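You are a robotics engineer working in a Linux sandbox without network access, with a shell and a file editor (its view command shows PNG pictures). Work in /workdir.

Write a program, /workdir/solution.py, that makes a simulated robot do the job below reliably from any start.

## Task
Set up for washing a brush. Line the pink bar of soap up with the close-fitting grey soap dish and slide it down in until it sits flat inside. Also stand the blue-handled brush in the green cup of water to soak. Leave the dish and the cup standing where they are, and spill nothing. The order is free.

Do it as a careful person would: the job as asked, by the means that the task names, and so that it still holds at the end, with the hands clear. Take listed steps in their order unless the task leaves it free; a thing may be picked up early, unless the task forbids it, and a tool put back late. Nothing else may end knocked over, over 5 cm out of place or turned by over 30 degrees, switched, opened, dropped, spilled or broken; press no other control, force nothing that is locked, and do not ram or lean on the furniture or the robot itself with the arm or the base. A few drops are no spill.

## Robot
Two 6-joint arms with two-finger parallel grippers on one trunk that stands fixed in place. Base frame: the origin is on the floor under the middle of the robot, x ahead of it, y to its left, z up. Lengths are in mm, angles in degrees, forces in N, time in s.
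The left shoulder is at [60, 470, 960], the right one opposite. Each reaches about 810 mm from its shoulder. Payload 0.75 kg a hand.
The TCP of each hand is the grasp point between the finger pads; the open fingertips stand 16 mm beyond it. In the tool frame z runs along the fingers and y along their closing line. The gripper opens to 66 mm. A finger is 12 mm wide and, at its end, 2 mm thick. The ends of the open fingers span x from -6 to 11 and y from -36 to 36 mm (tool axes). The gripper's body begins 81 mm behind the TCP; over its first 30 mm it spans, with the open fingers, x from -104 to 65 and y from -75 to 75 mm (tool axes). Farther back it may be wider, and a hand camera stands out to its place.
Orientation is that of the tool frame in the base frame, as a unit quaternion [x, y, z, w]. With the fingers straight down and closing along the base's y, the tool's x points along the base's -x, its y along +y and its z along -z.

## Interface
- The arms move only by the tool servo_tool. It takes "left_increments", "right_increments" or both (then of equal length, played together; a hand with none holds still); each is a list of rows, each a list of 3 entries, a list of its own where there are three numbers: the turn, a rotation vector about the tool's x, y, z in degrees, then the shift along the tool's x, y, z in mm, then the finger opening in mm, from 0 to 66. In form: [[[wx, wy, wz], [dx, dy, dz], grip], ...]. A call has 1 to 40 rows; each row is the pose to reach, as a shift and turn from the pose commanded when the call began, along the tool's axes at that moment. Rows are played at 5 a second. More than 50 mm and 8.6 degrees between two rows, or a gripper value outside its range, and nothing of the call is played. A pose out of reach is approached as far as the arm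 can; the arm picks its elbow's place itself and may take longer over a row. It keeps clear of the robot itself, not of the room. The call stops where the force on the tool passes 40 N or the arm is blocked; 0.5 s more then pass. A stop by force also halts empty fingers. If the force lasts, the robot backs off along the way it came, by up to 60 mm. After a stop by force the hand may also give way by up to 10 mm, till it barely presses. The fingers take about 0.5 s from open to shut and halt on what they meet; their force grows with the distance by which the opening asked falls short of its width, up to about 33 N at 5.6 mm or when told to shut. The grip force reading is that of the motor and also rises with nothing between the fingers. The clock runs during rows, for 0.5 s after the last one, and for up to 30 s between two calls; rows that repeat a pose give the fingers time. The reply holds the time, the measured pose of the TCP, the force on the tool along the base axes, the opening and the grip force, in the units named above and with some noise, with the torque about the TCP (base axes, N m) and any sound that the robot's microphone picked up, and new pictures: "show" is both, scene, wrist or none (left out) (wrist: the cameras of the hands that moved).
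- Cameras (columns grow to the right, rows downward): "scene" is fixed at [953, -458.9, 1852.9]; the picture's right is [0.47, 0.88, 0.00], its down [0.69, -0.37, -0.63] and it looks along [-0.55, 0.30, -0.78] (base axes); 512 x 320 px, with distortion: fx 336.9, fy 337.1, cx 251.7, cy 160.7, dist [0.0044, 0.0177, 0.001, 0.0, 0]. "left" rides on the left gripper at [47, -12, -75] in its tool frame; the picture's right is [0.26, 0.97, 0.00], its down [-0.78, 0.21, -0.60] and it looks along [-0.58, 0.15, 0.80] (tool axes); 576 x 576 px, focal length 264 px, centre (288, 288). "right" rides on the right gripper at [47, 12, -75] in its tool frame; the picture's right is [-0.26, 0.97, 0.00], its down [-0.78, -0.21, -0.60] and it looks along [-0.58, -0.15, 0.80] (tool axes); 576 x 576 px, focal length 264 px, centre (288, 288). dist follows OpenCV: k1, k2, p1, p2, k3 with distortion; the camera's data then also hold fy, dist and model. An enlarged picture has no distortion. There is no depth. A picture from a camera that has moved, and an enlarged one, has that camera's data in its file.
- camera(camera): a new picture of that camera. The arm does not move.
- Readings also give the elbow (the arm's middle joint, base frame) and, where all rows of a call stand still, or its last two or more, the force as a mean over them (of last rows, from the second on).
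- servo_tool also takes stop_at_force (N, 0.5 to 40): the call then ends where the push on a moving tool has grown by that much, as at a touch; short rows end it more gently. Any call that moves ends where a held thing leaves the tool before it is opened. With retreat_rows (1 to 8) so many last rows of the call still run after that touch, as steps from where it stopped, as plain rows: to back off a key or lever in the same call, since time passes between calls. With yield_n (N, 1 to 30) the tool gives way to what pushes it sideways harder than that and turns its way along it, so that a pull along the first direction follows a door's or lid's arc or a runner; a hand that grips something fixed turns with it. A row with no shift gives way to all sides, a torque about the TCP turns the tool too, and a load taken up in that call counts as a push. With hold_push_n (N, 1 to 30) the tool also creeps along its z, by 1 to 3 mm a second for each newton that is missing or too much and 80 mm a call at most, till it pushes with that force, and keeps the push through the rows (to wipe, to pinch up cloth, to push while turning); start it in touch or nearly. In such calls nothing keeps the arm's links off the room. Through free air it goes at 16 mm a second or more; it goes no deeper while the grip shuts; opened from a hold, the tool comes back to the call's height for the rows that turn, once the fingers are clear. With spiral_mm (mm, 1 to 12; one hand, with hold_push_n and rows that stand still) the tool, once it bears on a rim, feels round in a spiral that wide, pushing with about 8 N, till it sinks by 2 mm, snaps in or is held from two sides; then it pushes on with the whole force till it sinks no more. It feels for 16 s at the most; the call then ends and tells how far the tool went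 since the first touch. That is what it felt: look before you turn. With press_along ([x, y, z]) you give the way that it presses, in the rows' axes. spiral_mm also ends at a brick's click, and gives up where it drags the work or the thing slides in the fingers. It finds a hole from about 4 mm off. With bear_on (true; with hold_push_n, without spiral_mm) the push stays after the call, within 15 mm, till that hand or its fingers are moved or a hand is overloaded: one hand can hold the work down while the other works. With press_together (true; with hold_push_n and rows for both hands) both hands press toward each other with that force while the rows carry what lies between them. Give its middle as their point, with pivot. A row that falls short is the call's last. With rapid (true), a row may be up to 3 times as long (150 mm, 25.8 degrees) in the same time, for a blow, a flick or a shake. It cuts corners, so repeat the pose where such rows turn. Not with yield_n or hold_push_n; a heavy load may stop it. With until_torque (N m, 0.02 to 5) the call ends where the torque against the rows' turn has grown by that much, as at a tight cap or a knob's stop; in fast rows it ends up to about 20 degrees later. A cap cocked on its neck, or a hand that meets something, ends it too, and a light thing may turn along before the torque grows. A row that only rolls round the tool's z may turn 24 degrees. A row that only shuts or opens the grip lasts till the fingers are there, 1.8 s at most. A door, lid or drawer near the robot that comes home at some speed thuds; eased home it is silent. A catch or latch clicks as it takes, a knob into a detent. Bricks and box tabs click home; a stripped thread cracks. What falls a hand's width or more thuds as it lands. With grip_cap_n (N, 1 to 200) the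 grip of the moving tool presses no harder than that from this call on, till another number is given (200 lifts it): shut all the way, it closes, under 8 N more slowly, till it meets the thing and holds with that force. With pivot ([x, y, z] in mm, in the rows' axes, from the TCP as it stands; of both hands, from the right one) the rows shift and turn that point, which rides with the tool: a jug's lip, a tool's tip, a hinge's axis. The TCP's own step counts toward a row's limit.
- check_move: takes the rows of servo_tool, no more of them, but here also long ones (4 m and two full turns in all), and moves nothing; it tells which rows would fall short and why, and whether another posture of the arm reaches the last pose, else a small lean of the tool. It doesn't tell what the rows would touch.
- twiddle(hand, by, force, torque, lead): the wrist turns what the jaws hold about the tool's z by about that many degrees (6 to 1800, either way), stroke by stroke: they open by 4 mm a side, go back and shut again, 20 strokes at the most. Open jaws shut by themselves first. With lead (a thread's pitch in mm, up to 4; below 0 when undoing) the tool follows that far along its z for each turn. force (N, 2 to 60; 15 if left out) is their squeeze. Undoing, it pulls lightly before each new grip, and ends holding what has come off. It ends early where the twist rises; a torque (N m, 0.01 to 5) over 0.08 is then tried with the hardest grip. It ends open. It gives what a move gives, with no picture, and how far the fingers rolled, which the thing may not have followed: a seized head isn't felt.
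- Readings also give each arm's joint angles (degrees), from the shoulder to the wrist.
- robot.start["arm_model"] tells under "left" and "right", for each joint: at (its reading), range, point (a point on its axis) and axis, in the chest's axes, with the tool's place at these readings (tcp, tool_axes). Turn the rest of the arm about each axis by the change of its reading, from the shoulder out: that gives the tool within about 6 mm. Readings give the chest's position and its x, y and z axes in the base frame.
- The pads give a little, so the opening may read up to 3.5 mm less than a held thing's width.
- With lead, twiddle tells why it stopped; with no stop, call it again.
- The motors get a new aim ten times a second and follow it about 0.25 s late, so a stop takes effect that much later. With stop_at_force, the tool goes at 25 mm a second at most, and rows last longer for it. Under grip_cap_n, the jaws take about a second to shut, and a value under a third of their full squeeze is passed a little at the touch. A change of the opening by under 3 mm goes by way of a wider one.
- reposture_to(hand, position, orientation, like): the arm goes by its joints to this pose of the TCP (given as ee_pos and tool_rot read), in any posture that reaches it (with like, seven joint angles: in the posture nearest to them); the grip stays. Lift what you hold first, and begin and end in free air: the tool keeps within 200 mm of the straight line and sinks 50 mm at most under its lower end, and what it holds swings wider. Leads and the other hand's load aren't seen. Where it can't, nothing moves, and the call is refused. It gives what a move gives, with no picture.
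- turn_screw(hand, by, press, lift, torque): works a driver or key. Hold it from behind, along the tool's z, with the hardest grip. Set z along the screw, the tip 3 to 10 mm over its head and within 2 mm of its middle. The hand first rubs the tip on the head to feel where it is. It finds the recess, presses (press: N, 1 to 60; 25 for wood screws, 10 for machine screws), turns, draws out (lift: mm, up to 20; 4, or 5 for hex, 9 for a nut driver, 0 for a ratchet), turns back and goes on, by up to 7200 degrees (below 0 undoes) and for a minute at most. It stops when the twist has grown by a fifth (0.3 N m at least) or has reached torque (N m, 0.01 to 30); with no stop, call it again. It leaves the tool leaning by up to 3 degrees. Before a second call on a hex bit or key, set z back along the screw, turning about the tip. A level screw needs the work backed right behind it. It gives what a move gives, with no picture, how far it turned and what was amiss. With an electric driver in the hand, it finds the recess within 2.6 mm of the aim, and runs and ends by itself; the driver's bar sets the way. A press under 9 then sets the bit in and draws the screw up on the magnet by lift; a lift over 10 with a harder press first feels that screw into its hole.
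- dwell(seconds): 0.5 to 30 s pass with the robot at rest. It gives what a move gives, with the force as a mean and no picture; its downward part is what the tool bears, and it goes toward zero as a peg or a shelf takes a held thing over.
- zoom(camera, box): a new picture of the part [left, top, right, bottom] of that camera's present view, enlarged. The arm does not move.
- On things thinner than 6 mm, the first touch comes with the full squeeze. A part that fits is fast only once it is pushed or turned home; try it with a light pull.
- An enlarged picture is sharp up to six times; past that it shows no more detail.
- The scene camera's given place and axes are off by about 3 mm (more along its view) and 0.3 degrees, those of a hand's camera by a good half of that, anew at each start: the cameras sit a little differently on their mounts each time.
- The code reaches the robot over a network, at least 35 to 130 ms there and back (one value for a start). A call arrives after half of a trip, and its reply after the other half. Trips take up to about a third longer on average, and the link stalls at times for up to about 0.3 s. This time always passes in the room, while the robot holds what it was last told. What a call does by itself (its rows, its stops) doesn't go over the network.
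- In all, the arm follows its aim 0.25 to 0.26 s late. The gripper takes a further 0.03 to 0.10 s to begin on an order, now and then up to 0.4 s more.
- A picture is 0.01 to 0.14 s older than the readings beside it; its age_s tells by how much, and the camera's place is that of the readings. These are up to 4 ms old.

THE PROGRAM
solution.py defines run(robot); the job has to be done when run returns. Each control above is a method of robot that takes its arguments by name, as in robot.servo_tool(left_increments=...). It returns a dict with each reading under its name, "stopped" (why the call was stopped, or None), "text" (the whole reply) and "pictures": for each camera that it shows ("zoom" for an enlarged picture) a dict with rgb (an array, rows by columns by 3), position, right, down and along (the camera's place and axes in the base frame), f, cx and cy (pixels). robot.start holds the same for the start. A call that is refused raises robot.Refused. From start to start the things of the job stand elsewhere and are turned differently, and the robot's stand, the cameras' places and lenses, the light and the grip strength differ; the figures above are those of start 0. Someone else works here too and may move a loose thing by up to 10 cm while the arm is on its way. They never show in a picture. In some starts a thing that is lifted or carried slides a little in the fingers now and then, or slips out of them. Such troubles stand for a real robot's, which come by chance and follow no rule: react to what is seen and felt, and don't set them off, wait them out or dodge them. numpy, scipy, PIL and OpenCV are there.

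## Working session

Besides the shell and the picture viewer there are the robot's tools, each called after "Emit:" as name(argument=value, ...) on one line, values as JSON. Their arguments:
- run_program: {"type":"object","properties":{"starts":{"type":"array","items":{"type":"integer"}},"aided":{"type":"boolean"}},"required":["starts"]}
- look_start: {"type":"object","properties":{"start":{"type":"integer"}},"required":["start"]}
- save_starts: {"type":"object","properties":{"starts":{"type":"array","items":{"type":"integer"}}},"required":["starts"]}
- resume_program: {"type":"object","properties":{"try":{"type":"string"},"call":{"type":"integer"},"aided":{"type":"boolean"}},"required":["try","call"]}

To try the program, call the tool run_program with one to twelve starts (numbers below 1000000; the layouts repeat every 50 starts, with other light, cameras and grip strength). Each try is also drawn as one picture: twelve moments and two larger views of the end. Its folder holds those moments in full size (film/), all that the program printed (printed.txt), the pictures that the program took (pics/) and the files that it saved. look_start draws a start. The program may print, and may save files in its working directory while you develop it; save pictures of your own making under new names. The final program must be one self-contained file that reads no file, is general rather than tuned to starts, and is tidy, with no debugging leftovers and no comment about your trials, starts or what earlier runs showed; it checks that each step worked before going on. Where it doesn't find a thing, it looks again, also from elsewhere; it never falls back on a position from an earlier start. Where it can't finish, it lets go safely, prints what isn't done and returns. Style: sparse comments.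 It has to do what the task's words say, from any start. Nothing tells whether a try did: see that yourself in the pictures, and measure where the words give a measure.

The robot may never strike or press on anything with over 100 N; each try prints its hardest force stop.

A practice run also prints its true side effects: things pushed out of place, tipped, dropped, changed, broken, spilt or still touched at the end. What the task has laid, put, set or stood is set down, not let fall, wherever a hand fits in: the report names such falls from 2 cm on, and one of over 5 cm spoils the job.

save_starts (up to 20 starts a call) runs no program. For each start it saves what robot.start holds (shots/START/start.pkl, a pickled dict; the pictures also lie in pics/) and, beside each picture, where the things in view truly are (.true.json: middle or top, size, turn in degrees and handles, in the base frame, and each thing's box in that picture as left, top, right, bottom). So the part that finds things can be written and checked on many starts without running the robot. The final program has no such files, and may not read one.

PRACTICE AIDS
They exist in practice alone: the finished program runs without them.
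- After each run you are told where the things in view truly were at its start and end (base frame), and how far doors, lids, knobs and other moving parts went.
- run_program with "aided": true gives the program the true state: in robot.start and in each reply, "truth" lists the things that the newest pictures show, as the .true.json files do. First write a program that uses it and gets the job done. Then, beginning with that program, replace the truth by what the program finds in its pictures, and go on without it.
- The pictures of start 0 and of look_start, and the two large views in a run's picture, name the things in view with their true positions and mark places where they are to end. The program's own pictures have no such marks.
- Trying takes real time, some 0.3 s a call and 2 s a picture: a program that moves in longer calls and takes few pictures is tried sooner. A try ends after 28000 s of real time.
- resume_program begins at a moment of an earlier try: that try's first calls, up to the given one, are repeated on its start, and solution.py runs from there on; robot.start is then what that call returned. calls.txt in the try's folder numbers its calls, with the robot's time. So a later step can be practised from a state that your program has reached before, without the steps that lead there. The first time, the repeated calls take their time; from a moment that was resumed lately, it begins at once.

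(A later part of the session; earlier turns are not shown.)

Emit:
run_program(starts=[503,505,511,514,517,523,526,529,535,540,544,548], aided=false)

```text
start 503: the program ran to its end; ended at 127 s after 101 calls; force stops 0; side effects: none; picture: runs/038_start503/film.png
truly, at the start (base frame, mm): brush soap middle [437.0, -225.0, 875.0], turned -174.0 degrees; soap dish top [522.0, -4.0, 870.0], turned -97.0 degrees; blue flat brush middle [432.0, 129.0, 866.0], turned 22.0 degrees; mixing cup middle [438.0, 237.0, 910.0], turned -14.0 degrees; soap dish middle [522.0, -4.0, 872.0], turned -97.0 degrees; blue flat brush bristles middle [529.0, 169.0, 864.0], turned to 0.4 degrees (shut 0.0, open 55.0)
truly, at the end (base frame, mm): brush soap middle [522.0, -5.0, 884.0], turned -98.0 degrees; soap dish top [522.0, -4.0, 870.0], turned -97.0 degrees; blue flat brush middle [425.0, 207.0, 972.0], turned 67.0 degrees; mixing cup middle [438.0, 237.0, 910.0], turned -14.0 degrees
truly, parts that move: blue flat brush bristles turns from 0 (shut) to 55 (open) degrees: 0.4 at the start, 0 to 0.4 on the way, 0.2 at the end; wide flat brush bristles turns from 0 (shut) to 55 (open) degrees: 0.6 at the start, 0.6 to 0.6 on the way, 0.6 at the end
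Working on the soap.
Working on the brush.
Done: the soap lies in the dish and the brush stands in the cup.

start 505: the program ran to its end; ended at 137 s after 124 calls; force stops 0; side effects: none; picture: runs/038_start505/film.png
truly, at the start (base frame, mm): brush soap middle [422.0, -210.0, 875.0], turned 1.0 degrees; soap dish top [456.0, -32.0, 870.0], turned -124.0 degrees; blue flat brush middle [432.0, 232.0, 866.0], turned -126.0 degrees; mixing cup middle [557.0, 167.0, 910.0], turned -104.0 degrees; blue flat brush bristles middle [371.0, 147.0, 864.0], turned to 0.4 degrees (shut 0.0, open 55.0); soap dish middle [456.0, -32.0, 872.0], turned -124.0 degrees
truly, at the end (base frame, mm): brush soap middle [455.0, -31.0, 884.0], turned 57.0 degrees; soap dish top [456.0, -32.0, 870.0], turned -124.0 degrees; blue flat brush middle [589.0, 178.0, 973.0], turned -161.0 degrees; mixing cup middle [558.0, 166.0, 910.0], turned -104.0 degrees
truly, parts that move: blue flat brush bristles turns from 0 (shut) to 55 (open) degrees: 0.4 at the start, -0.1 to 0.4 on the way, 0.4 at the end; wide flat brush bristles turns from 0 (shut) to 55 (open) degrees: 0.6 at the start, 0.6 to 0.6 on the way, 0.6 at the end
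Working on the soap.
Working on the brush.
Setback: the brush is not where it was.
Working on the brush.
Done: the soap lies in the dish and the brush stands in the cup.

start 511: the program ran to its end; ended at 258 s after 197 calls; force stops 0; side effects: none; picture: runs/038_start511/film.png
truly, at the start (base frame, mm): brush soap middle [590.0, -365.0, 875.0], turned -58.0 degrees; soap dish top [612.0, 2.0, 870.0], turned -53.0 degrees; blue flat brush middle [473.0, 17.0, 866.0], turned 78.0 degrees; mixing cup middle [605.0, 164.0, 910.0], turned -74.0 degrees; blue flat brush bristles middle [495.0, 120.0, 864.0], turned to 0.4 degrees (shut 0.0, open 55.0)
truly, at the end (base frame, mm): brush soap middle [538.0, -206.0, 875.0], turned -80.0 degrees; soap dish top [612.0, 2.0, 870.0], turned -53.0 degrees; blue flat brush middle [613.0, 132.0, 973.0], turned 102.0 degrees; mixing cup middle [605.0, 164.0, 910.0], turned -74.0 degrees
truly, parts that move: blue flat brush bristles turns from 0 (shut) to 55 (open) degrees: 0.4 at the start, -0.8 to 0.4 on the way, 0.3 at the end; wide flat brush bristles turns from 0 (shut) to 55 (open) degrees: 0.6 at the start, 0.6 to 0.6 on the way, 0.6 at the end; mist bottle button slides from 0 (shut) to 6 (open) mm: -0 at the start, -0 to -0 on the way, -0 at the end
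Working on the soap.
Setback: it cannot be reached.
Working on the brush.
Setback: the brush is not where it was.
Working on the brush.
Working on the soap.
Setback: it cannot be reached.
Working on the soap.
Setback: it cannot be reached.
Working on the soap.
Working on the soap.
Setback: it cannot be reached.
Working on the soap.
Setback: it cannot be reached.
Working on the soap.
Working on the soap.
Setback: it cannot be reached.
Working on the soap.
Setback: it cannot be reached.
Working on the soap.
Working on the soap.
Setback: it cannot be reached.
Working on the soap.
Setback: it cannot be reached.
Not done: the soap is not in the dish.

start 514: the program ran to its end; ended at 141 s after 120 calls; force stops 0; side effects: none; picture: runs/038_start514/film.png
truly, at the start (base frame, mm): brush soap middle [427.0, -245.0, 875.0], turned -170.0 degrees; soap dish top [414.0, -33.0, 870.0], turned 61.0 degrees; blue flat brush middle [232.0, -13.0, 866.0], turned 92.0 degrees; mixing cup middle [389.0, 153.0, 910.0], turned -3.0 degrees; blue flat brush bristles middle [227.0, 92.0, 864.0], turned to 0.4 degrees (shut 0.0, open 55.0); soap dish middle [414.0, -33.0, 872.0], turned 61.0 degrees
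truly, at the end (base frame, mm): brush soap middle [414.0, -34.0, 884.0], turned -119.0 degrees; soap dish top [414.0, -33.0, 870.0], turned 61.0 degrees; blue flat brush middle [387.0, 187.0, 973.0], turned -89.0 degrees; mixing cup middle [389.0, 154.0, 910.0], turned -2.0 degrees; wide flat brush middle [520.0, -548.0, 866.0], turned 83.0 degrees; wide flat brush bristles middle [533.0, -434.0, 866.0], turned to 0.6 degrees (shut 0.0, open 55.0); cobalt blue paint tube middle [609.0, -559.0, 871.0], turned -72.0 degrees
truly, parts that move: blue flat brush bristles turns from 0 (shut) to 55 (open) degrees: 0.4 at the start, 0 to 0.4 on the way, 0.3 at the end; wide flat brush bristles turns from 0 (shut) to 55 (open) degrees: 0.6 at the start, 0.6 to 0.6 on the way, 0.6 at the end; mist bottle button slides from 0 (shut) to 6 (open) mm: -0 at the start, -0 to -0 on the way, -0 at the end
Working on the soap.
Setback: the soap is not where it was.
Working on the soap.
Working on the brush.
Done: the soap lies in the dish and the brush stands in the cup.

start 517: the program ran to its end; ended at 107 s after 95 calls; force stops 0; side effects: none; picture: runs/038_start517/film.png
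truly, at the start (base frame, mm): brush soap middle [462.0, -353.0, 875.0], turned 111.0 degrees; soap dish top [518.0, -175.0, 870.0], turned -160.0 degrees; blue flat brush middle [375.0, 85.0, 866.0], turned 124.0 degrees; mixing cup middle [544.0, 318.0, 910.0], turned 16.0 degrees; blue flat brush bristles middle [315.0, 171.0, 864.0], turned to 0.4 degrees (shut 0.0, open 55.0); soap dish middle [518.0, -175.0, 872.0], turned -160.0 degrees
truly, at the end (base frame, mm): brush soap middle [519.0, -175.0, 884.0], turned 20.0 degrees; soap dish top [518.0, -175.0, 870.0], turned -160.0 degrees; blue flat brush middle [538.0, 286.0, 972.0], turned 79.0 degrees; mixing cup middle [544.0, 318.0, 910.0], turned 16.0 degrees; wide flat brush middle [620.0, -498.0, 866.0], turned 83.0 degrees
truly, parts that move: blue flat brush bristles turns from 0 (shut) to 55 (open) degrees: 0.4 at the start, -0.1 to 0.4 on the way, 0.2 at the end; wide flat brush bristles turns from 0 (shut) to 55 (open) degrees: 0.6 at the start, 0.6 to 0.6 on the way, 0.6 at the end
Working on the soap.
Working on the brush.
Done: the soap lies in the dish and the brush stands in the cup.

start 523: the program ran to its end; ended at 264 s after 181 calls; force stops 0; side effects: none; picture: runs/038_start523/film.png
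truly, at the start (base frame, mm): brush soap middle [615.0, -394.0, 875.0], turned -46.0 degrees; soap dish top [504.0, 21.0, 870.0], turned -25.0 degrees; blue flat brush middle [484.0, 148.0, 866.0], turned 170.0 degrees; mixing cup middle [613.0, 383.0, 910.0], turned 146.0 degrees; blue flat brush bristles middle [381.0, 167.0, 864.0], turned to 0.4 degrees (shut 0.0, open 55.0); soap dish middle [504.0, 21.0, 872.0], turned -25.0 degrees
truly, at the end (base frame, mm): brush soap middle [503.0, 23.0, 884.0], turned 162.0 degrees; soap dish top [504.0, 21.0, 870.0], turned -25.0 degrees; blue flat brush middle [621.0, 351.0, 972.0], turned 105.0 degrees; mixing cup middle [613.0, 383.0, 910.0], turned 146.0 degrees
truly, parts that move: blue flat brush bristles turns from 0 (shut) to 55 (open) degrees: 0.4 at the start, -20.2 to 0.4 on the way, 0.4 at the end; wide flat brush bristles turns from 0 (shut) to 55 (open) degrees: 0.6 at the start, 0.6 to 0.6 on the way, 0.6 at the end; mist bottle button slides from 0 (shut) to 6 (open) mm: -0 at the start, -0 to -0 on the way, -0 at the end
Working on the soap.
Working on the soap.
Working on the brush.
Setback: it slipped out.
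Working on the brush.
Setback: it slipped out.
Working on the brush.
Done: the soap lies in the dish and the brush stands in the cup.

start 526: the program ran to its end; ended at 125 s after 102 calls; force stops 0; side effects: none; picture: runs/038_start526/film.png
truly, at the start (base frame, mm): brush soap middle [519.0, -287.0, 875.0], turned -142.0 degrees; soap dish top [445.0, -74.0, 870.0], turned -157.0 degrees; blue flat brush middle [428.0, 204.0, 866.0], turned -77.0 degrees; mixing cup middle [596.0, 307.0, 910.0], turned -176.0 degrees; soap dish middle [445.0, -74.0, 872.0], turned -157.0 degrees; blue flat brush bristles middle [451.0, 102.0, 864.0], turned to 0.4 degrees (shut 0.0, open 55.0)
truly, at the end (base frame, mm): brush soap middle [445.0, -74.0, 884.0], turned -157.0 degrees; soap dish top [445.0, -74.0, 870.0], turned -157.0 degrees; blue flat brush middle [609.0, 277.0, 973.0], turned 117.0 degrees; mixing cup middle [596.0, 307.0, 910.0], turned -176.0 degrees
truly, parts that move: blue flat brush bristles turns from 0 (shut) to 55 (open) degrees: 0.4 at the start, 0 to 0.4 on the way, 0.4 at the end; wide flat brush bristles turns from 0 (shut) to 55 (open) degrees: 0.6 at the start, 0.6 to 0.6 on the way, 0.6 at the end; mist bottle button slides from 0 (shut) to 6 (open) mm: -0 at the start, -0 to -0 on the way, -0 at the end
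Working on the soap.
Working on the brush.
Done: the soap lies in the dish and the brush stands in the cup.

start 529: the program ran to its end; ended at 353 s after 238 calls; force stops 0; side effects: none; picture: runs/038_start529/film.png
truly, at the start (base frame, mm): brush soap middle [416.0, -266.0, 875.0], turned 72.0 degrees; soap dish top [543.0, 95.0, 870.0], turned -50.0 degrees; blue flat brush middle [413.0, 4.0, 866.0], turned 70.0 degrees; mixing cup middle [501.0, 389.0, 910.0], turned -4.0 degrees; blue flat brush bristles middle [447.0, 103.0, 864.0], turned to 0.4 degrees (shut 0.0, open 55.0); soap dish middle [543.0, 95.0, 872.0], turned -50.0 degrees
truly, at the end (base frame, mm): brush soap middle [543.0, 96.0, 884.0], turned 129.0 degrees; soap dish top [543.0, 95.0, 870.0], turned -50.0 degrees; blue flat brush middle [503.0, 356.0, 973.0], turned 91.0 degrees; mixing cup middle [501.0, 389.0, 910.0], turned -4.0 degrees
truly, parts that move: blue flat brush bristles turns from 0 (shut) to 55 (open) degrees: 0.4 at the start, 0 to 0.4 on the way, 0.3 at the end; wide flat brush bristles turns from 0 (shut) to 55 (open) degrees: 0.6 at the start, 0.6 to 0.6 on the way, 0.6 at the end
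Working on the soap.
Working on the soap.
Setback: the soap is not where it was.
Working on the soap.
Setback: it slipped out.
Working on the soap.
Working on the soap.
Working on the brush.
Done: the soap lies in the dish and the brush stands in the cup.

start 535: the program ran to its end; ended at 185 s after 141 calls; force stops 0; side effects: none; picture: runs/038_start535/film.png
truly, at the start (base frame, mm): brush soap middle [579.0, -139.0, 875.0], turned -10.0 degrees; soap dish top [515.0, -14.0, 870.0], turned -33.0 degrees; blue flat brush middle [437.0, 204.0, 866.0], turned 121.0 degrees; mixing cup middle [541.0, 430.0, 910.0], turned 153.0 degrees; blue flat brush bristles middle [382.0, 293.0, 864.0], turned to 0.4 degrees (shut 0.0, open 55.0); soap dish middle [515.0, -14.0, 872.0], turned -33.0 degrees
truly, at the end (base frame, mm): brush soap middle [512.0, -15.0, 884.0], turned 146.0 degrees; soap dish top [515.0, -14.0, 870.0], turned -33.0 degrees; blue flat brush middle [545.0, 397.0, 973.0], turned 95.0 degrees; mixing cup middle [541.0, 430.0, 910.0], turned 153.0 degrees
truly, parts that move: blue flat brush bristles turns from 0 (shut) to 55 (open) degrees: 0.4 at the start, 0 to 0.5 on the way, 0.5 at the end; wide flat brush bristles turns from 0 (shut) to 55 (open) degrees: 0.6 at the start, 0.6 to 0.6 on the way, 0.6 at the end; mist bottle button slides from 0 (shut) to 6 (open) mm: -0 at the start, -0 to -0 on the way, -0 at the end
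Working on the soap.
Working on the soap.
Working on the brush.
Done: the soap lies in the dish and the brush stands in the cup.

start 540: the program ran to its end; ended at 143 s after 118 calls; force stops 0; side effects: none; picture: runs/038_start540/film.png
truly, at the start (base frame, mm): brush soap middle [485.0, -215.0, 875.0], turned 156.0 degrees; soap dish top [473.0, -10.0, 870.0], turned 109.0 degrees; blue flat brush middle [536.0, 304.0, 866.0], turned -94.0 degrees; mixing cup middle [618.0, 112.0, 910.0], turned -58.0 degrees; soap dish middle [473.0, -10.0, 872.0], turned 109.0 degrees; blue flat brush bristles middle [530.0, 200.0, 864.0], turned to 0.4 degrees (shut 0.0, open 55.0)
truly, at the end (base frame, mm): brush soap middle [474.0, -10.0, 884.0], turned -74.0 degrees; soap dish top [473.0, -10.0, 870.0], turned 109.0 degrees; blue flat brush middle [650.0, 105.0, 973.0], turned 166.0 degrees; mixing cup middle [618.0, 112.0, 910.0], turned -58.0 degrees
truly, parts that move: blue flat brush bristles turns from 0 (shut) to 55 (open) degrees: 0.4 at the start, 0 to 0.4 on the way, 0.3 at the end; wide flat brush bristles turns from 0 (shut) to 55 (open) degrees: 0.6 at the start, 0.6 to 0.6 on the way, 0.6 at the end
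Working on the soap.
Setback: the soap is not where it was.
Working on the soap.
Working on the brush.
Done: the soap lies in the dish and the brush stands in the cup.

start 544: the program ran to its end; ended at 118 s after 94 calls; force stops 0; side effects: none; picture: runs/038_start544/film.png
truly, at the start (base frame, mm): brush soap middle [326.0, -262.0, 875.0], turned -160.0 degrees; soap dish top [429.0, -71.0, 870.0], turned 94.0 degrees; blue flat brush middle [309.0, 273.0, 866.0], turned -122.0 degrees; mixing cup middle [432.0, 254.0, 910.0], turned 73.0 degrees; blue flat brush bristles middle [253.0, 184.0, 864.0], turned to 0.4 degrees (shut 0.0, open 55.0); soap dish middle [429.0, -71.0, 872.0], turned 94.0 degrees
truly, at the end (base frame, mm): brush soap middle [430.0, -73.0, 884.0], turned 92.0 degrees; soap dish top [429.0, -71.0, 870.0], turned 94.0 degrees; blue flat brush middle [424.0, 222.0, 972.0], turned 75.0 degrees; mixing cup middle [432.0, 254.0, 910.0], turned 73.0 degrees; wide flat brush middle [520.0, -448.0, 866.0], turned 83.0 degrees; wide flat brush bristles middle [533.0, -334.0, 866.0], turned to 0.6 degrees (shut 0.0, open 55.0); primary red paint tube middle [528.0, -649.0, 871.0], turned -90.0 degrees; cobalt blue paint tube middle [609.0, -459.0, 871.0], turned -72.0 degrees; cobalt blue tube cap middle [625.0, -521.0, 880.0], turned -72.0 degrees; primary yellow paint tube middle [598.0, -620.0, 871.0], turned -78.0 degrees
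truly, parts that move: blue flat brush bristles turns from 0 (shut) to 55 (open) degrees: 0.4 at the start, 0 to 0.4 on the way, 0.3 at the end; wide flat brush bristles turns from 0 (shut) to 55 (open) degrees: 0.6 at the start, 0.6 to 0.6 on the way, 0.6 at the end
Working on the soap.
Working on the brush.
Done: the soap lies in the dish and the brush stands in the cup.

start 548: the program ran to its end; ended at 292 s after 219 calls; force stops 0; side effects: none; picture: runs/038_start548/film.png
truly, at the start (base frame, mm): brush soap middle [626.0, -204.0, 875.0], turned -59.0 degrees; soap dish top [600.0, -70.0, 870.0], turned 0.0 degrees; blue flat brush middle [586.0, 94.0, 866.0], turned 102.0 degrees; mixing cup middle [556.0, 247.0, 910.0], turned 107.0 degrees; blue flat brush bristles middle [564.0, 197.0, 864.0], turned to 0.4 degrees (shut 0.0, open 55.0)
truly, at the end (base frame, mm): brush soap middle [601.0, -69.0, 884.0], turned 6.0 degrees; soap dish top [600.0, -70.0, 870.0], turned 0.0 degrees; blue flat brush middle [559.0, 215.0, 972.0], turned 98.0 degrees; mixing cup middle [556.0, 247.0, 910.0], turned 107.0 degrees
truly, parts that move: blue flat brush bristles turns from 0 (shut) to 55 (open) degrees: 0.4 at the start, -0.1 to 0.5 on the way, 0.3 at the end; wide flat brush bristles turns from 0 (shut) to 55 (open) degrees: 0.6 at the start, 0.6 to 0.6 on the way, 0.6 at the end; mist bottle button slides from 0 (shut) to 6 (open) mm: -0 at the start, -0 to -0 on the way, -0 at the end
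Working on the soap.
Working on the soap.
Working on the brush.
Working on the brush.
Setback: it slipped out.
Working on the brush.
Working on the brush.
Done: the soap lies in the dish and the brush stands in the cup.
```

View /workdir/runs/038_start511/film.png

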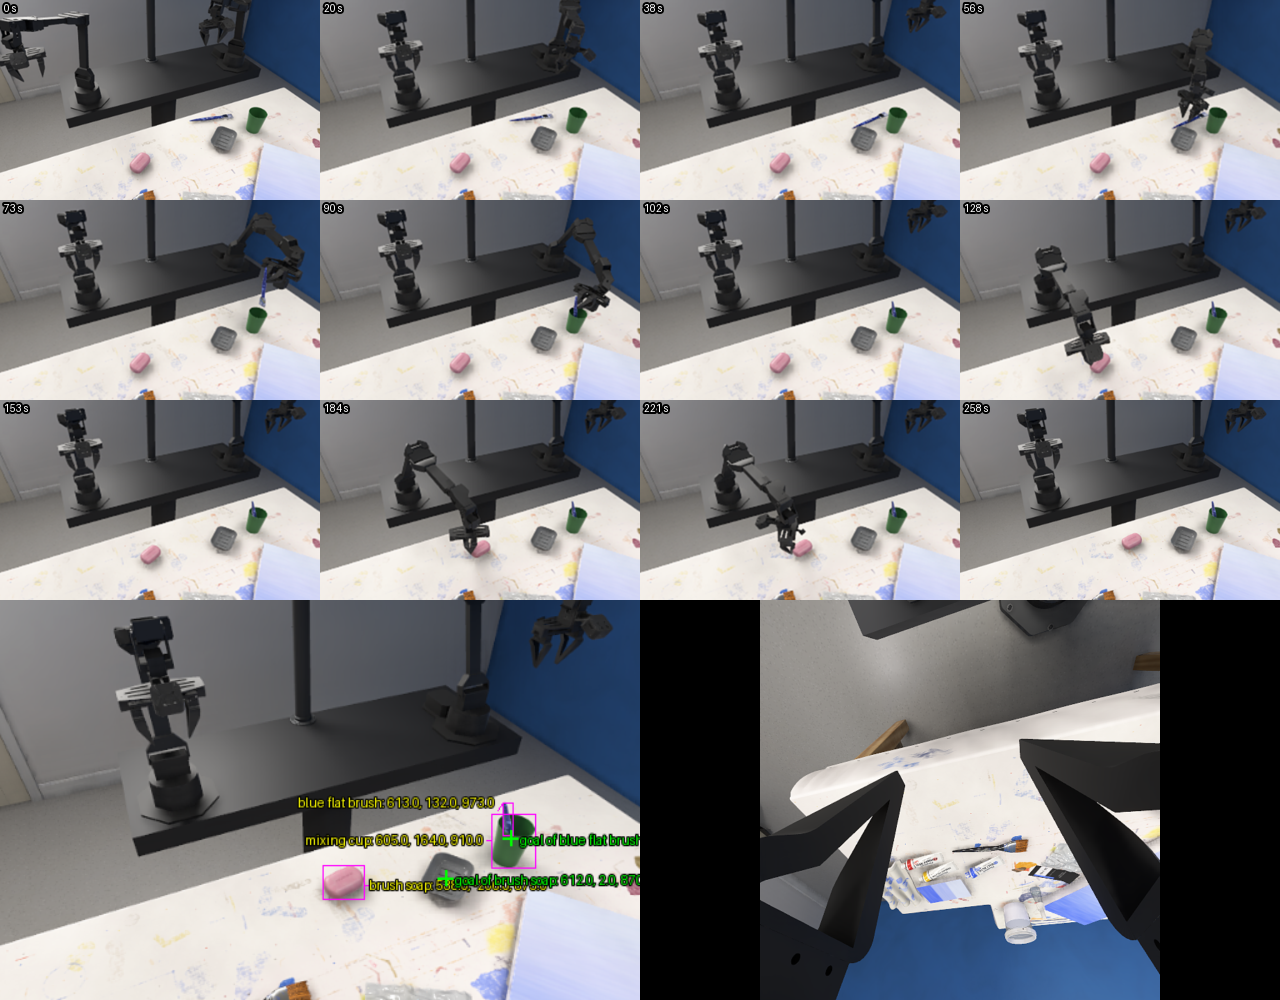

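```bash
cd /workdir && wc -l src/* && cat build.sh && ls dev && cat src/f_job.py
```

```text
   87 src/a_geom.py
   96 src/b_view.py
  343 src/c_things.py
  101 src/d_map.py
  245 src/e_arm.py
  512 src/f_job.py
 1384 total
#!/bin/sh
cd /workdir
cat src/*.py > dev/prog.py
if [ "$1" = final ]; then cp dev/prog.py solution.py; else cat dev/prog.py dev/wrap.py > solution.py; fi
base0.py
coll_start1.pkl
coll_start6.pkl
collect.py
collect2.py
data.py
drop.py
e1.py
e2.py
e3.py
ed.py
ends.py
errs.pkl
far.py
fin.py
fit0.py
kin.py
mc.py
mc2.py
mkdrop.sh
one.py
perc.py
prog.py
r1.py
r2.py
r3.py
r4.py
r5.py
reg.py
replay.py
rl.py
rollh.py
s_b.py
s_c.py
s_d.py
s_dish.py
s_e.py
s_m.py
s_soap.py
s_soap2.py
shape.py
shape2.py
show.sh
src_v1
src_v2
src_v3
src_v4
src_v5
src_v6
src_v7
src_v8
t1.py
t2.py
t3.py
t4.py
t4_after.txt
t4_before.txt
t5.py
tilt.py
tips.py
u1.py
u2.py
u3.py
u4.py
u5.py
u6.py
u7.py
u8.py
views10.pkl
wrap.py
# ---------------------------------------------------------------- the job

DETOUR = 6.0  # the strain that justifies laying a thing down to grip it anew
CRAMPED = 40.0  # the strain that justifies letting the fingers touch the dish
PUSH = 46.0  # how far a thing is pushed when the fingers cannot get at it
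SURE = 0.65  # the merit from which a thing counts as seen
SLANTS = 0, -8, 8, -16, 16, -30, 30, -60, 60
TRIES = 12


def raised(T, height):
    return shift(0, 0, height) @ T


def excess(value, scale):
    return (np.maximum(value, 0) / scale) ** 2


class Job:
    def __init__(self, robot):
        self.robot = robot
        self.arms = [Arm(robot, "left"), Arm(robot, "right")]
        self.dish, self.cup = Dish(), Cup()
        self.soap, self.brush = Soap(self.dish), Brush(self.cup)
        self.things = [self.cup, self.dish, self.soap, self.brush]
        self.scene = View(robot.start["pictures"]["scene"])
        self.map = TableMap()

    # ------------------------------------------------------------ seeing

    def enlarge(self, pixel, width, beyond):
        size = np.minimum(np.array([1, 0.625]) * max(width, 86), self.scene.size)
        corner = np.clip(pixel - size / 2, 0, self.scene.size - size)
        box = np.r_[corner, corner + size].round().astype(int).tolist()
        view = View(self.robot.zoom(camera="scene", box=box)["pictures"]["zoom"])
        for arm in self.arms:
            arm.hide_in(view, beyond)
        return view

    def zoom(self, point, width=400):
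        return self.enlarge(self.scene.project(point), width / self.scene.mm_per_pixel(point), point)

    def sweep(self):
        """Enlarged pictures of the whole work area; they also go into the map."""
        middle = np.array([480, 0, TABLE])
        width = max(440 / self.scene.mm_per_pixel(middle), 86)
        stride = np.array([0.88, 0.53]) * width
        uv = self.scene.project(np.array(list(product(range(250, 760, 25), range(-550, 560, 25), [TABLE]))))
        uv = uv[self.scene.shows(uv) & (sample(self.scene.table, uv) > 0)]
        counts = np.ceil(np.ptp(uv, axis=0) / stride)
        first = (uv.min(0) + uv.max(0) - counts * stride) / 2
        cells, numbers = np.unique((uv - first) // stride, axis=0, return_counts=True)
        views = [self.enlarge(first + (cell + 0.5) * stride, width, middle) for cell in cells[numbers > 6]]
        for view in views:
            self.map.add(view)
        return views

    def hand_view(self, arm):
        """The hand's picture, and whether it told where the hand truly is."""
        view = arm.picture()
        true = self.map.locate(view, arm.pose, arm.mount)
        if true is not None:
            arm.adjust_to(true)
        view.pose = arm.pose @ arm.mount
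        return view, true is not None

    def may_lean(self, thing):
        return any(other.distance(carry(thing.pose, thing.points)).min() < 20 for other in self.others(thing))

    def others(self, *left_out):
        carried = [arm.load for arm in self.arms]
        return [thing for thing in self.things if thing.pose is not None and thing not in [*left_out, *carried]]

    def mask_cup(self, thing, view):
        """The cup is tall enough to hide the things on the table."""
        if thing is not self.cup and self.cup.pose is not None:
            points = carry(self.cup.pose, self.cup.upper_part)
            ahead = view.depth(points) > 5
            if ahead.any():
                view.hide(points[ahead])
        return view

    def confirm(self, thing, point):
        """Look closely round the point for the thing."""
        for _ in range(2):
            view = self.mask_cup(thing, self.zoom(point))
            for arm in self.arms:
                if arm.load:
                    view.hide(carry(arm.pose @ inv(arm.grasp), arm.load.hull))
            found = thing.detect(view)
            if thing.pose is not None and thing.holder is None:
                found.append(thing.judge(view, thing.pose))
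            merit, T = best_of(found)
            if merit < 0.3 or norm(thing.middle(T) - point) < 35:
                break
            point = thing.middle(T)
        if merit > SURE:
            thing.pose = T
        return merit > SURE

    def spot(self, thing, views):
        found = [item for view in views for item in thing.detect(self.mask_cup(thing, view))]
        found.sort(key=lambda item: -item[0])
        return any(self.confirm(thing, thing.middle(T)) for merit, T in found[:4] if merit > 0.2)

    def search(self, thing):
        """Look for the thing with the cameras of the free hands."""
        for arm in self.arms:
            if arm.load is None:
                for y in (330, 80):
                    self.travel(arm, shift(390, y * arm.side, 1110) @ turn("y", 195))
                    view, located = self.hand_view(arm)
                    merit, T = best_of(thing.detect(self.mask_cup(thing, view)))
                    if merit > (SURE if located else 0.5):
                        thing.pose = T
                        self.park(arm)
                        return True
                self.park(arm)
        return False

    def find(self, thing, views=()):
        found = (thing.pose is not None and self.confirm(thing, thing.middle(thing.pose))
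                 or self.spot(thing, views) or self.spot(thing, self.sweep()) or self.search(thing))
        if not found:
            thing.pose = None
        return found

    def find_in_holder(self, thing, views=()):
        view = self.zoom(thing.holder.middle(thing.holder.pose))
        T = thing.pose_in_holder([view, *views])
        if T is not None:
            thing.pose = T
        out_of_sight = view.shows(view.project(carry(thing.holder.pose, thing.holder.core))).mean() < 0.4
        return T is not None or out_of_sight and thing.pose is not None and thing.is_home()

    # ------------------------------------------------------------ planning

    def clearance(self, arm, q, gap, obstacles, carried=None):
        """The least distance of the arm, and of what it carries, from the table and the obstacles."""
        tool = arm.frames(q)[2]
        tips = np.vstack([finger(gap, -1), finger(gap, 1)] + ([] if carried is None else [carried]))
        parts = [(carry(tool, tips), -6), (carry(tool, BODY), 3), (arm.links(q), 45)]
        least = np.inf
        for points, radius in parts:
            walls = np.minimum(790 - points[..., 0], 680 - np.abs(points[..., 1]))
            floor = points[..., 2] - TABLE + (28 if radius < 0 else 0)
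            distances = [walls, floor] + [thing.distance(points) for thing in obstacles]
            least = np.minimum(least, np.min(distances, axis=(0, -1)) - radius)
        return least

    def strain(self, arm, poses, thing, left_out, rise):
        """How awkward it is to come down to each tool pose."""
        flat = poses.reshape(-1, 4, 4)
        total = np.zeros(len(flat))
        for share in (0, 0.33, 0.67, 1):
            usable = np.isfinite(total)
            q, lean = arm.solve(raised(flat[usable], share * rise))
            lean = lean / (1 + 2 * share)
            slack = arm.slack(q)[:, [0, 1, 3, 4, 5]].min(1)
            room = np.full(len(q), -1.0)
            fits = (lean < 16) & (slack > 3)
            room[fits] = self.clearance(arm, q[fits], thing.opening, self.others(thing, *left_out))
            cost = (excess(lean, 3.5) + excess(60 - q[:, 2], 15) + excess(20 - slack, 10)
                    + excess(30 - room, 11) + excess(8 - room, 1.5))
            total[usable] = np.maximum(total[usable], np.where(room > 0, cost, np.inf))
        return total.reshape(poses.shape[:-2])

    def home_strain(self, arm, thing, grasps):
        poses = thing.homes()[:, None] @ grasps
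        return self.strain(arm, poses, thing, thing.passable, thing.stages[0]) + thing.home_strain

    def room(self, thing, poses):
        return np.min([other.distance(carry(poses, thing.hull)) for other in self.others(thing)], axis=(0, -1))

    def rests(self, thing):
        """Poses on the bare table where the thing can be laid."""
        places = np.array(list(product(range(280, 600, 35), range(-420, 421, 40), [TABLE + thing.rest])))
        poses = (shift(places)[:, None] @ turn("z", np.arange(0, 360, 20))).reshape(-1, 4, 4)
        room = np.minimum(self.room(thing, poses), self.map.room(carry(poses, thing.hull)).min(1) + 12)
        return poses[room > min(35, np.percentile(room, 95))]

    def onward(self, thing, rests):
        """The least strain of taking the thing home from each of the rests."""
        grasps, own_strain = thing.grasps[SPOTS == 0], thing.grasp_strain[SPOTS == 0]
        return np.min([self.strain(arm, rests[:, None] @ grasps, thing, [], 60)
                       + own_strain + self.home_strain(arm, thing, grasps).min(0) for arm in self.arms], axis=(0, 2))

    def easiest(self, thing, cost):
        """The arm and the number of the pose with the least cost."""
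        if np.isinf(cost.min()):
            thing.blocked += 1
            raise Setback("it cannot be reached")
        a, g = np.unravel_index(cost.argmin(), cost.shape)
        return self.arms[a], g

    def taking(self, thing, left_out=()):
        poses = thing.pose @ thing.grasps
        return np.array([self.strain(arm, poses, thing, left_out, 70) for arm in self.arms]) + thing.grasp_strain

    def choose_grasp(self, thing):
        taking = np.minimum(self.taking(thing), self.taking(thing, thing.passable) + CRAMPED)
        cost = taking + [self.home_strain(arm, thing, thing.grasps).min(0) for arm in self.arms]
        if cost.min() > taking.min() + DETOUR:
            rests = self.rests(thing)
            onward = self.onward(thing, rests)[:, None] + DETOUR
            for arm, direct, first in zip(self.arms, cost, taking):
                usable = first < taking.min() + DETOUR
                laying = self.strain(arm, rests[:, None] @ thing.grasps[usable], thing, [], 60)
                direct[usable] = np.minimum(direct[usable], first[usable] + (laying + onward).min(0))
        arm, g = self.easiest(thing, cost)
        return arm, thing.grasps[g]

    def choose_rest(self, arm, thing, onward=True):
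        """Where to lay the load, and the strain; one that has turned in the fingers goes down at a slant."""
        rests = self.rests(thing)
        for slant in SLANTS:
            tilted = turn("y", slant)
            poses = rests @ raised(tilted, thing.hull[:, 2].min() - carry(tilted, thing.hull)[:, 2].min())
            cost = self.strain(arm, poses @ arm.grasp, thing, [], 60) + abs(slant) / 2
            if np.isfinite(cost.min()):
                cost += norm(rests[:, :3, 3] - arm.pose[:3, 3], axis=1) / 400
                if onward:
                    cost += self.onward(thing, rests)
                return poses[cost.argmin()], cost.min()
        return None, np.inf

    def choose_stroke(self, thing):
        """Tool poses that take shut fingertips behind the thing and push it to where it is nearer and has more room."""
        ways = turn("z", heading(thing.pose[:3, 0]) + thing.pushes)[:, :3, 0]
        ends = shift(PUSH * ways) @ thing.pose
        far = np.min([norm(ends[:, :3, 3] - arm.shoulder, axis=1) for arm in self.arms], 0)
        room = self.room(thing, ends)
        way = ways[(np.maximum(far, 560) / 3 + excess(40 - room, 8) + excess(-room, 2)).argmin()]
        behind = (thing.hull @ thing.pose[:3, :3].T @ way).min()
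        run = np.linspace(behind - (32 if self.may_lean(thing) else 9), behind + PUSH, 40)
        points = [*thing.middle(thing.pose)[:2], TABLE + 12] + np.outer(run, way)
        points[:, 2] = TABLE + np.clip(40 - thing.holder.distance(points), 1.5 * thing.rest, 37)
        tools = (turn("z", np.arange(0, 180, 15))[:, None] @ thing.grasps[SPOTS == 0]).reshape(-1, 4, 4)
        strokes = shift(points) @ tools[:, None]
        cost = [self.strain(arm, strokes[:, [0, -1]], thing, thing.passable, 60).max(1) for arm in self.arms]
        arm, g = self.easiest(thing, cost + excess(angle(tools[:, :3, 2], -UP), 15))
        return arm, strokes[g]

    # ------------------------------------------------------------ moving

    def travel(self, arm, T):
        """Go to the pose T by the lowest way that keeps clear of everything."""
        goal = arm.joints_for(T)
        carried = carry(inv(arm.grasp), arm.load.hull) if arm.load else None
        best, most = None, -np.inf
        for rise, drop in sorted(product((0, 25, 60, 110, 170, 240), (0, 25, 60, 110, 170)), key=sum):
            path = arm.path(goal, rise, drop)
            room = self.clearance(arm, path, arm.gap, self.others(), carried)
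            spare = min(room.min() - min(room[0], room[-1], 35), room[20:-20].min() - (20 if arm.load else 35))
            if spare > most:
                best, most = path, spare
            if spare > -2:
                break
        arm.follow(best)
        arm.settle(goal, 5, 2)

    def back_off(self, arm):
        """Rise out of the work, opening the fingers if they hold nothing."""
        if arm.load is None and arm.grip == 0:
            arm.set_grip(min(arm.gap + 14, 66))
        lowest = carry(arm.pose @ inv(arm.grasp), arm.load.hull)[:, 2].min() if arm.load else arm.pose[2, 3] - 16
        height = (115 if arm.load is self.brush else 42) + TABLE - lowest
        if height > 5:
            arm.move(raised(arm.pose, height), tries=0)

    def park(self, arm):
        if np.abs(arm.readings - PARKED).max() > 5:
            if arm.pose[2, 3] < 1100 or abs(arm.q[3]) > 30:
                self.travel(arm, arm.frames(PARKED)[2])
            arm.reposture(PARKED)
        if arm.grip != 66:
            arm.set_grip(66)

    def descend(self, arm, sight, stages, within):
        """Come down in stages, looking and correcting at each; `sight` tells the pose to reach."""
        goal = sight()
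        for height in stages:
            for _ in range(3):
                arm.move(raised(goal, height))
                goal = sight()
                if norm(arm.miss(raised(goal, height))[:2]) < within:
                    break
        return goal

    # ------------------------------------------------------------ handling

    def track(self, thing, views, leeway, firm):
        views = [self.mask_cup(thing, view) for view in views]
        for reach in (10, 28):
            T, support, visible = thing.fit(views, thing.pose, leeway, reach)
            if visible < 0.2:
                return
            if support > firm:
                thing.pose = T
                return
        raise Setback(f"the {thing.name} is not where it was")

    def look_at(self, arm, thing):
        wrist, located = self.hand_view(arm)
        views = [wrist, self.zoom(thing.middle(thing.pose))] if located else [wrist]
        if self.may_lean(thing):
            self.track(thing, views, LOOSE, 0.5)
            thing.pose = thing.with_roll(wrist, thing.pose)
        else:
            thing.pose = shift(*thing.pose[:2, 3], TABLE + thing.rest) @ turn("z", heading(thing.pose[:3, 0]))
            self.track(thing, views, LYING if located else LOOSE * [0.3, 0.3, 1, 1, 1, 1], thing.firm)
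        if max(thing.merit(view, thing.pose) for view in views) < 0.1:
            raise Setback("it looks different from close by")

    def approach(self, thing):
        arm, grasp = self.choose_grasp(thing)
        self.park(self.arms[arm is self.arms[0]])
        if arm.grip != thing.opening:
            arm.set_grip(thing.opening)
        self.travel(arm, raised(thing.pose @ grasp, 85))
        return arm, grasp

    def pick(self, thing):
        def sight():
            self.look_at(arm, thing)
            return thing.pose @ grasp

        arm, grasp = self.approach(thing)
        crowded = self.may_lean(thing)
        if crowded:
            self.look_at(arm, thing)
            arm, grasp = self.approach(thing)
        goal = self.descend(arm, sight, (thing.rest + 18,), 2.5)
        arm.move(goal, step=8, tries=1)
        goal = sight()
        if arm.miss(goal)[2] < -3 and not crowded:
            arm.move(goal, step=8, tries=0)
        if norm(arm.miss(goal)) > thing.play:
            raise Setback("the fingers did not get round it")
        arm.set_grip(0)
        if not thing.widths[0] < arm.gap < thing.widths[1] + (0 if crowded else 5):
            raise Setback("the fingers missed it or caught something else too")
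        arm.load, arm.grasp = thing, inv(thing.pose) @ arm.pose
        arm.move(raised(arm.pose, TABLE + thing.rest + 42 - min(thing.pose[2, 3], TABLE + 40)), tries=0)
        return arm

    def look_at_load(self, arm):
        """Measure how the load sits in the fingers; returns views in which it is masked."""
        thing = arm.load
        wrist, located = self.hand_view(arm)
        guess = arm.pose @ inv(arm.grasp)
        scene = self.zoom(guess[:3, 3] + guess[:3, 0] * (thing is self.brush) * 90, 520)
        views = [wrist] if thing is self.soap else [scene] + [wrist] * located
        T, support, _ = thing.fit(views, guess, GRIPPED, 16)
        if support > 0.35:
            arm.grasp = inv(thing.with_roll(wrist, T)) @ arm.pose
        thing.pose = arm.pose @ inv(arm.grasp)
        for view in (wrist, scene):
            view.hide(carry(thing.pose, thing.points))
        return [scene, wrist] if located else views

    def release(self, arm, goal):
        """Fingers that part widely inside the dish can jam in it, so see that the load has stayed behind."""
        thing, held = arm.load, arm.gap
        for parting in thing.partings:
            arm.move(goal, step=5, tries=1)
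            thing.pose, arm.load = arm.pose @ inv(arm.grasp), None
            arm.set_grip(held + parting)
            closing = arm.pose[:3, 1]
            away = -arm.pose[:3, 2] if abs(thing.pose[2, 0]) > 0.7 else UP - closing * closing[2]
            arm.move(shift(68 * away) @ arm.pose, tries=0)
            wrist, located = self.hand_view(arm)
            if thing.fit([wrist], arm.pose @ inv(arm.grasp), GRIPPED)[1] < 0.6:
                break
        return [wrist] * located

    def lay_down(self, arm, rest):
        def sight():
            self.look_at_load(arm)
            return rest @ arm.grasp

        if rest is None:
            raise Setback("there is no place to lay it")
        self.travel(arm, raised(rest @ arm.grasp, 42))
        self.release(arm, self.descend(arm, sight, (15,), 8))

    def place(self, arm):
        thing = arm.load
        self.look_at_load(arm)
        self.confirm(thing.holder, thing.holder.middle(thing.holder.pose))
        cost = self.home_strain(arm, thing, arm.grasp[None])[:, 0]
        if cost.min() > DETOUR:
            rest, other_cost = self.choose_rest(arm, thing)
            if other_cost + DETOUR < cost.min():
                return self.lay_down(arm, rest)
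        if np.isinf(cost.min()):
            raise Setback(f"the {thing.holder.name} cannot be reached")

        def sight():
            self.track(thing.holder, self.look_at_load(arm), LYING, thing.holder.firm)
            return thing.homes()[cost.argmin()] @ arm.grasp

        self.travel(arm, raised(thing.homes()[cost.argmin()] @ arm.grasp, thing.stages[0]))
        goal = self.descend(arm, sight, thing.stages[1:], 2 if thing is self.soap else 5)
        self.find_in_holder(thing, self.release(arm, goal))

    def tip_flat(self, soap):
        """The bar can come to rest on its rounded edge; a touch on its higher side tips it flat."""
        cost = np.array([self.strain(arm, soap.touches(), soap, [self.dish], 60) for arm in self.arms])
        arm, g = self.easiest(soap, cost + soap.grasp_strain[SPOTS == 0])

        def sight():
            self.look_at(arm, soap)
            return soap.touches()[g]

        self.travel(arm, raised(soap.touches()[g], 60))
        goal = self.descend(arm, sight, (15,), 2)
        if not soap.is_home():
            arm.set_grip(0)
            arm.move(goal, step=3, tries=1)
            arm.move(raised(arm.pose, 30), step=4, tries=0)

    def rake(self, thing):
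        def sight():
            self.hand_view(arm)
            return stroke[0]

        arm, stroke = self.choose_stroke(thing)
        thing.blocked = min(thing.blocked, 1)
        self.travel(arm, raised(stroke[0], 70))
        self.descend(arm, sight, (40,), 4)
        arm.set_grip(0)
        arm.move(stroke[0], step=8)
        arm.follow([arm.joints_for(T) for T in stroke], step=4)

    def attempt(self, thing):
        if thing.pose is None or thing.holder.pose is None:
            thing.tries += 3
            raise Setback(f"it or the {thing.holder.name} is not to be seen")
        if thing is self.soap and thing.tries % 3:
            if thing.is_inside():
                return self.tip_flat(thing)
            if thing.is_beside(10 if self.taking(thing).min() < CRAMPED else 25):
                return self.rake(thing)
        if thing.blocked > 1 and thing.tries % 3:
            return self.rake(thing)
        arm = self.pick(thing)
        for _ in range(2):
            try:
                return self.place(arm)
            except Setback as setback:
                if arm.load is None:
                    raise
                print(f"Coming in afresh with the {thing.name}: {setback}.")
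                self.back_off(arm)
                if not self.find(thing.holder):
                    raise
        self.place(arm)

    def clear(self, arm):
        """Lay down what the hand holds and take the hand out of the way."""
        for _ in range(4):
            try:
                self.back_off(arm)
                if arm.load:
                    self.lay_down(arm, self.choose_rest(arm, arm.load, onward=False)[0])
                return self.park(arm)
            except Setback as setback:
                print(f"The {arm.name} hand is not clear yet: {setback}.")

    def survey(self):
        """Find everything; returns the things that are not home yet."""
        views = []
        if not self.map.weight.any():
            views = self.sweep()
            for arm in self.arms:
                self.hand_view(arm)
        for holder in (self.cup, self.dish):
            self.find(holder, views)
        left = []
        for thing in (self.soap, self.brush):
            if thing.holder.pose is None or not self.find_in_holder(thing):
                self.find(thing, views)
                left.append(thing)
            elif not thing.is_home():
                left.append(thing)
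        return left

    def work(self):
        left = [self.soap, self.brush]
        for _ in range(3 * TRIES):
            for arm in self.arms:
                self.clear(arm)
            try:
                left = self.survey()
                thing = min(left, key=lambda thing: (thing.tries // 8, thing.blocked), default=None)
                if thing is None or thing.tries >= TRIES or any(arm.load for arm in self.arms):
                    break
                thing.tries += 1
                print(f"Working on the {thing.name}.")
                self.attempt(thing)
            except Setback as setback:
                print(f"Setback: {setback}.")
        return left


def run(robot):
    left = Job(robot).work()
    for thing in left:
        print(f"Not done: the {thing.name} is not in the {thing.holder.name}.")
    if not left:
        print("Done: the soap lies in the dish and the brush stands in the cup.")
```

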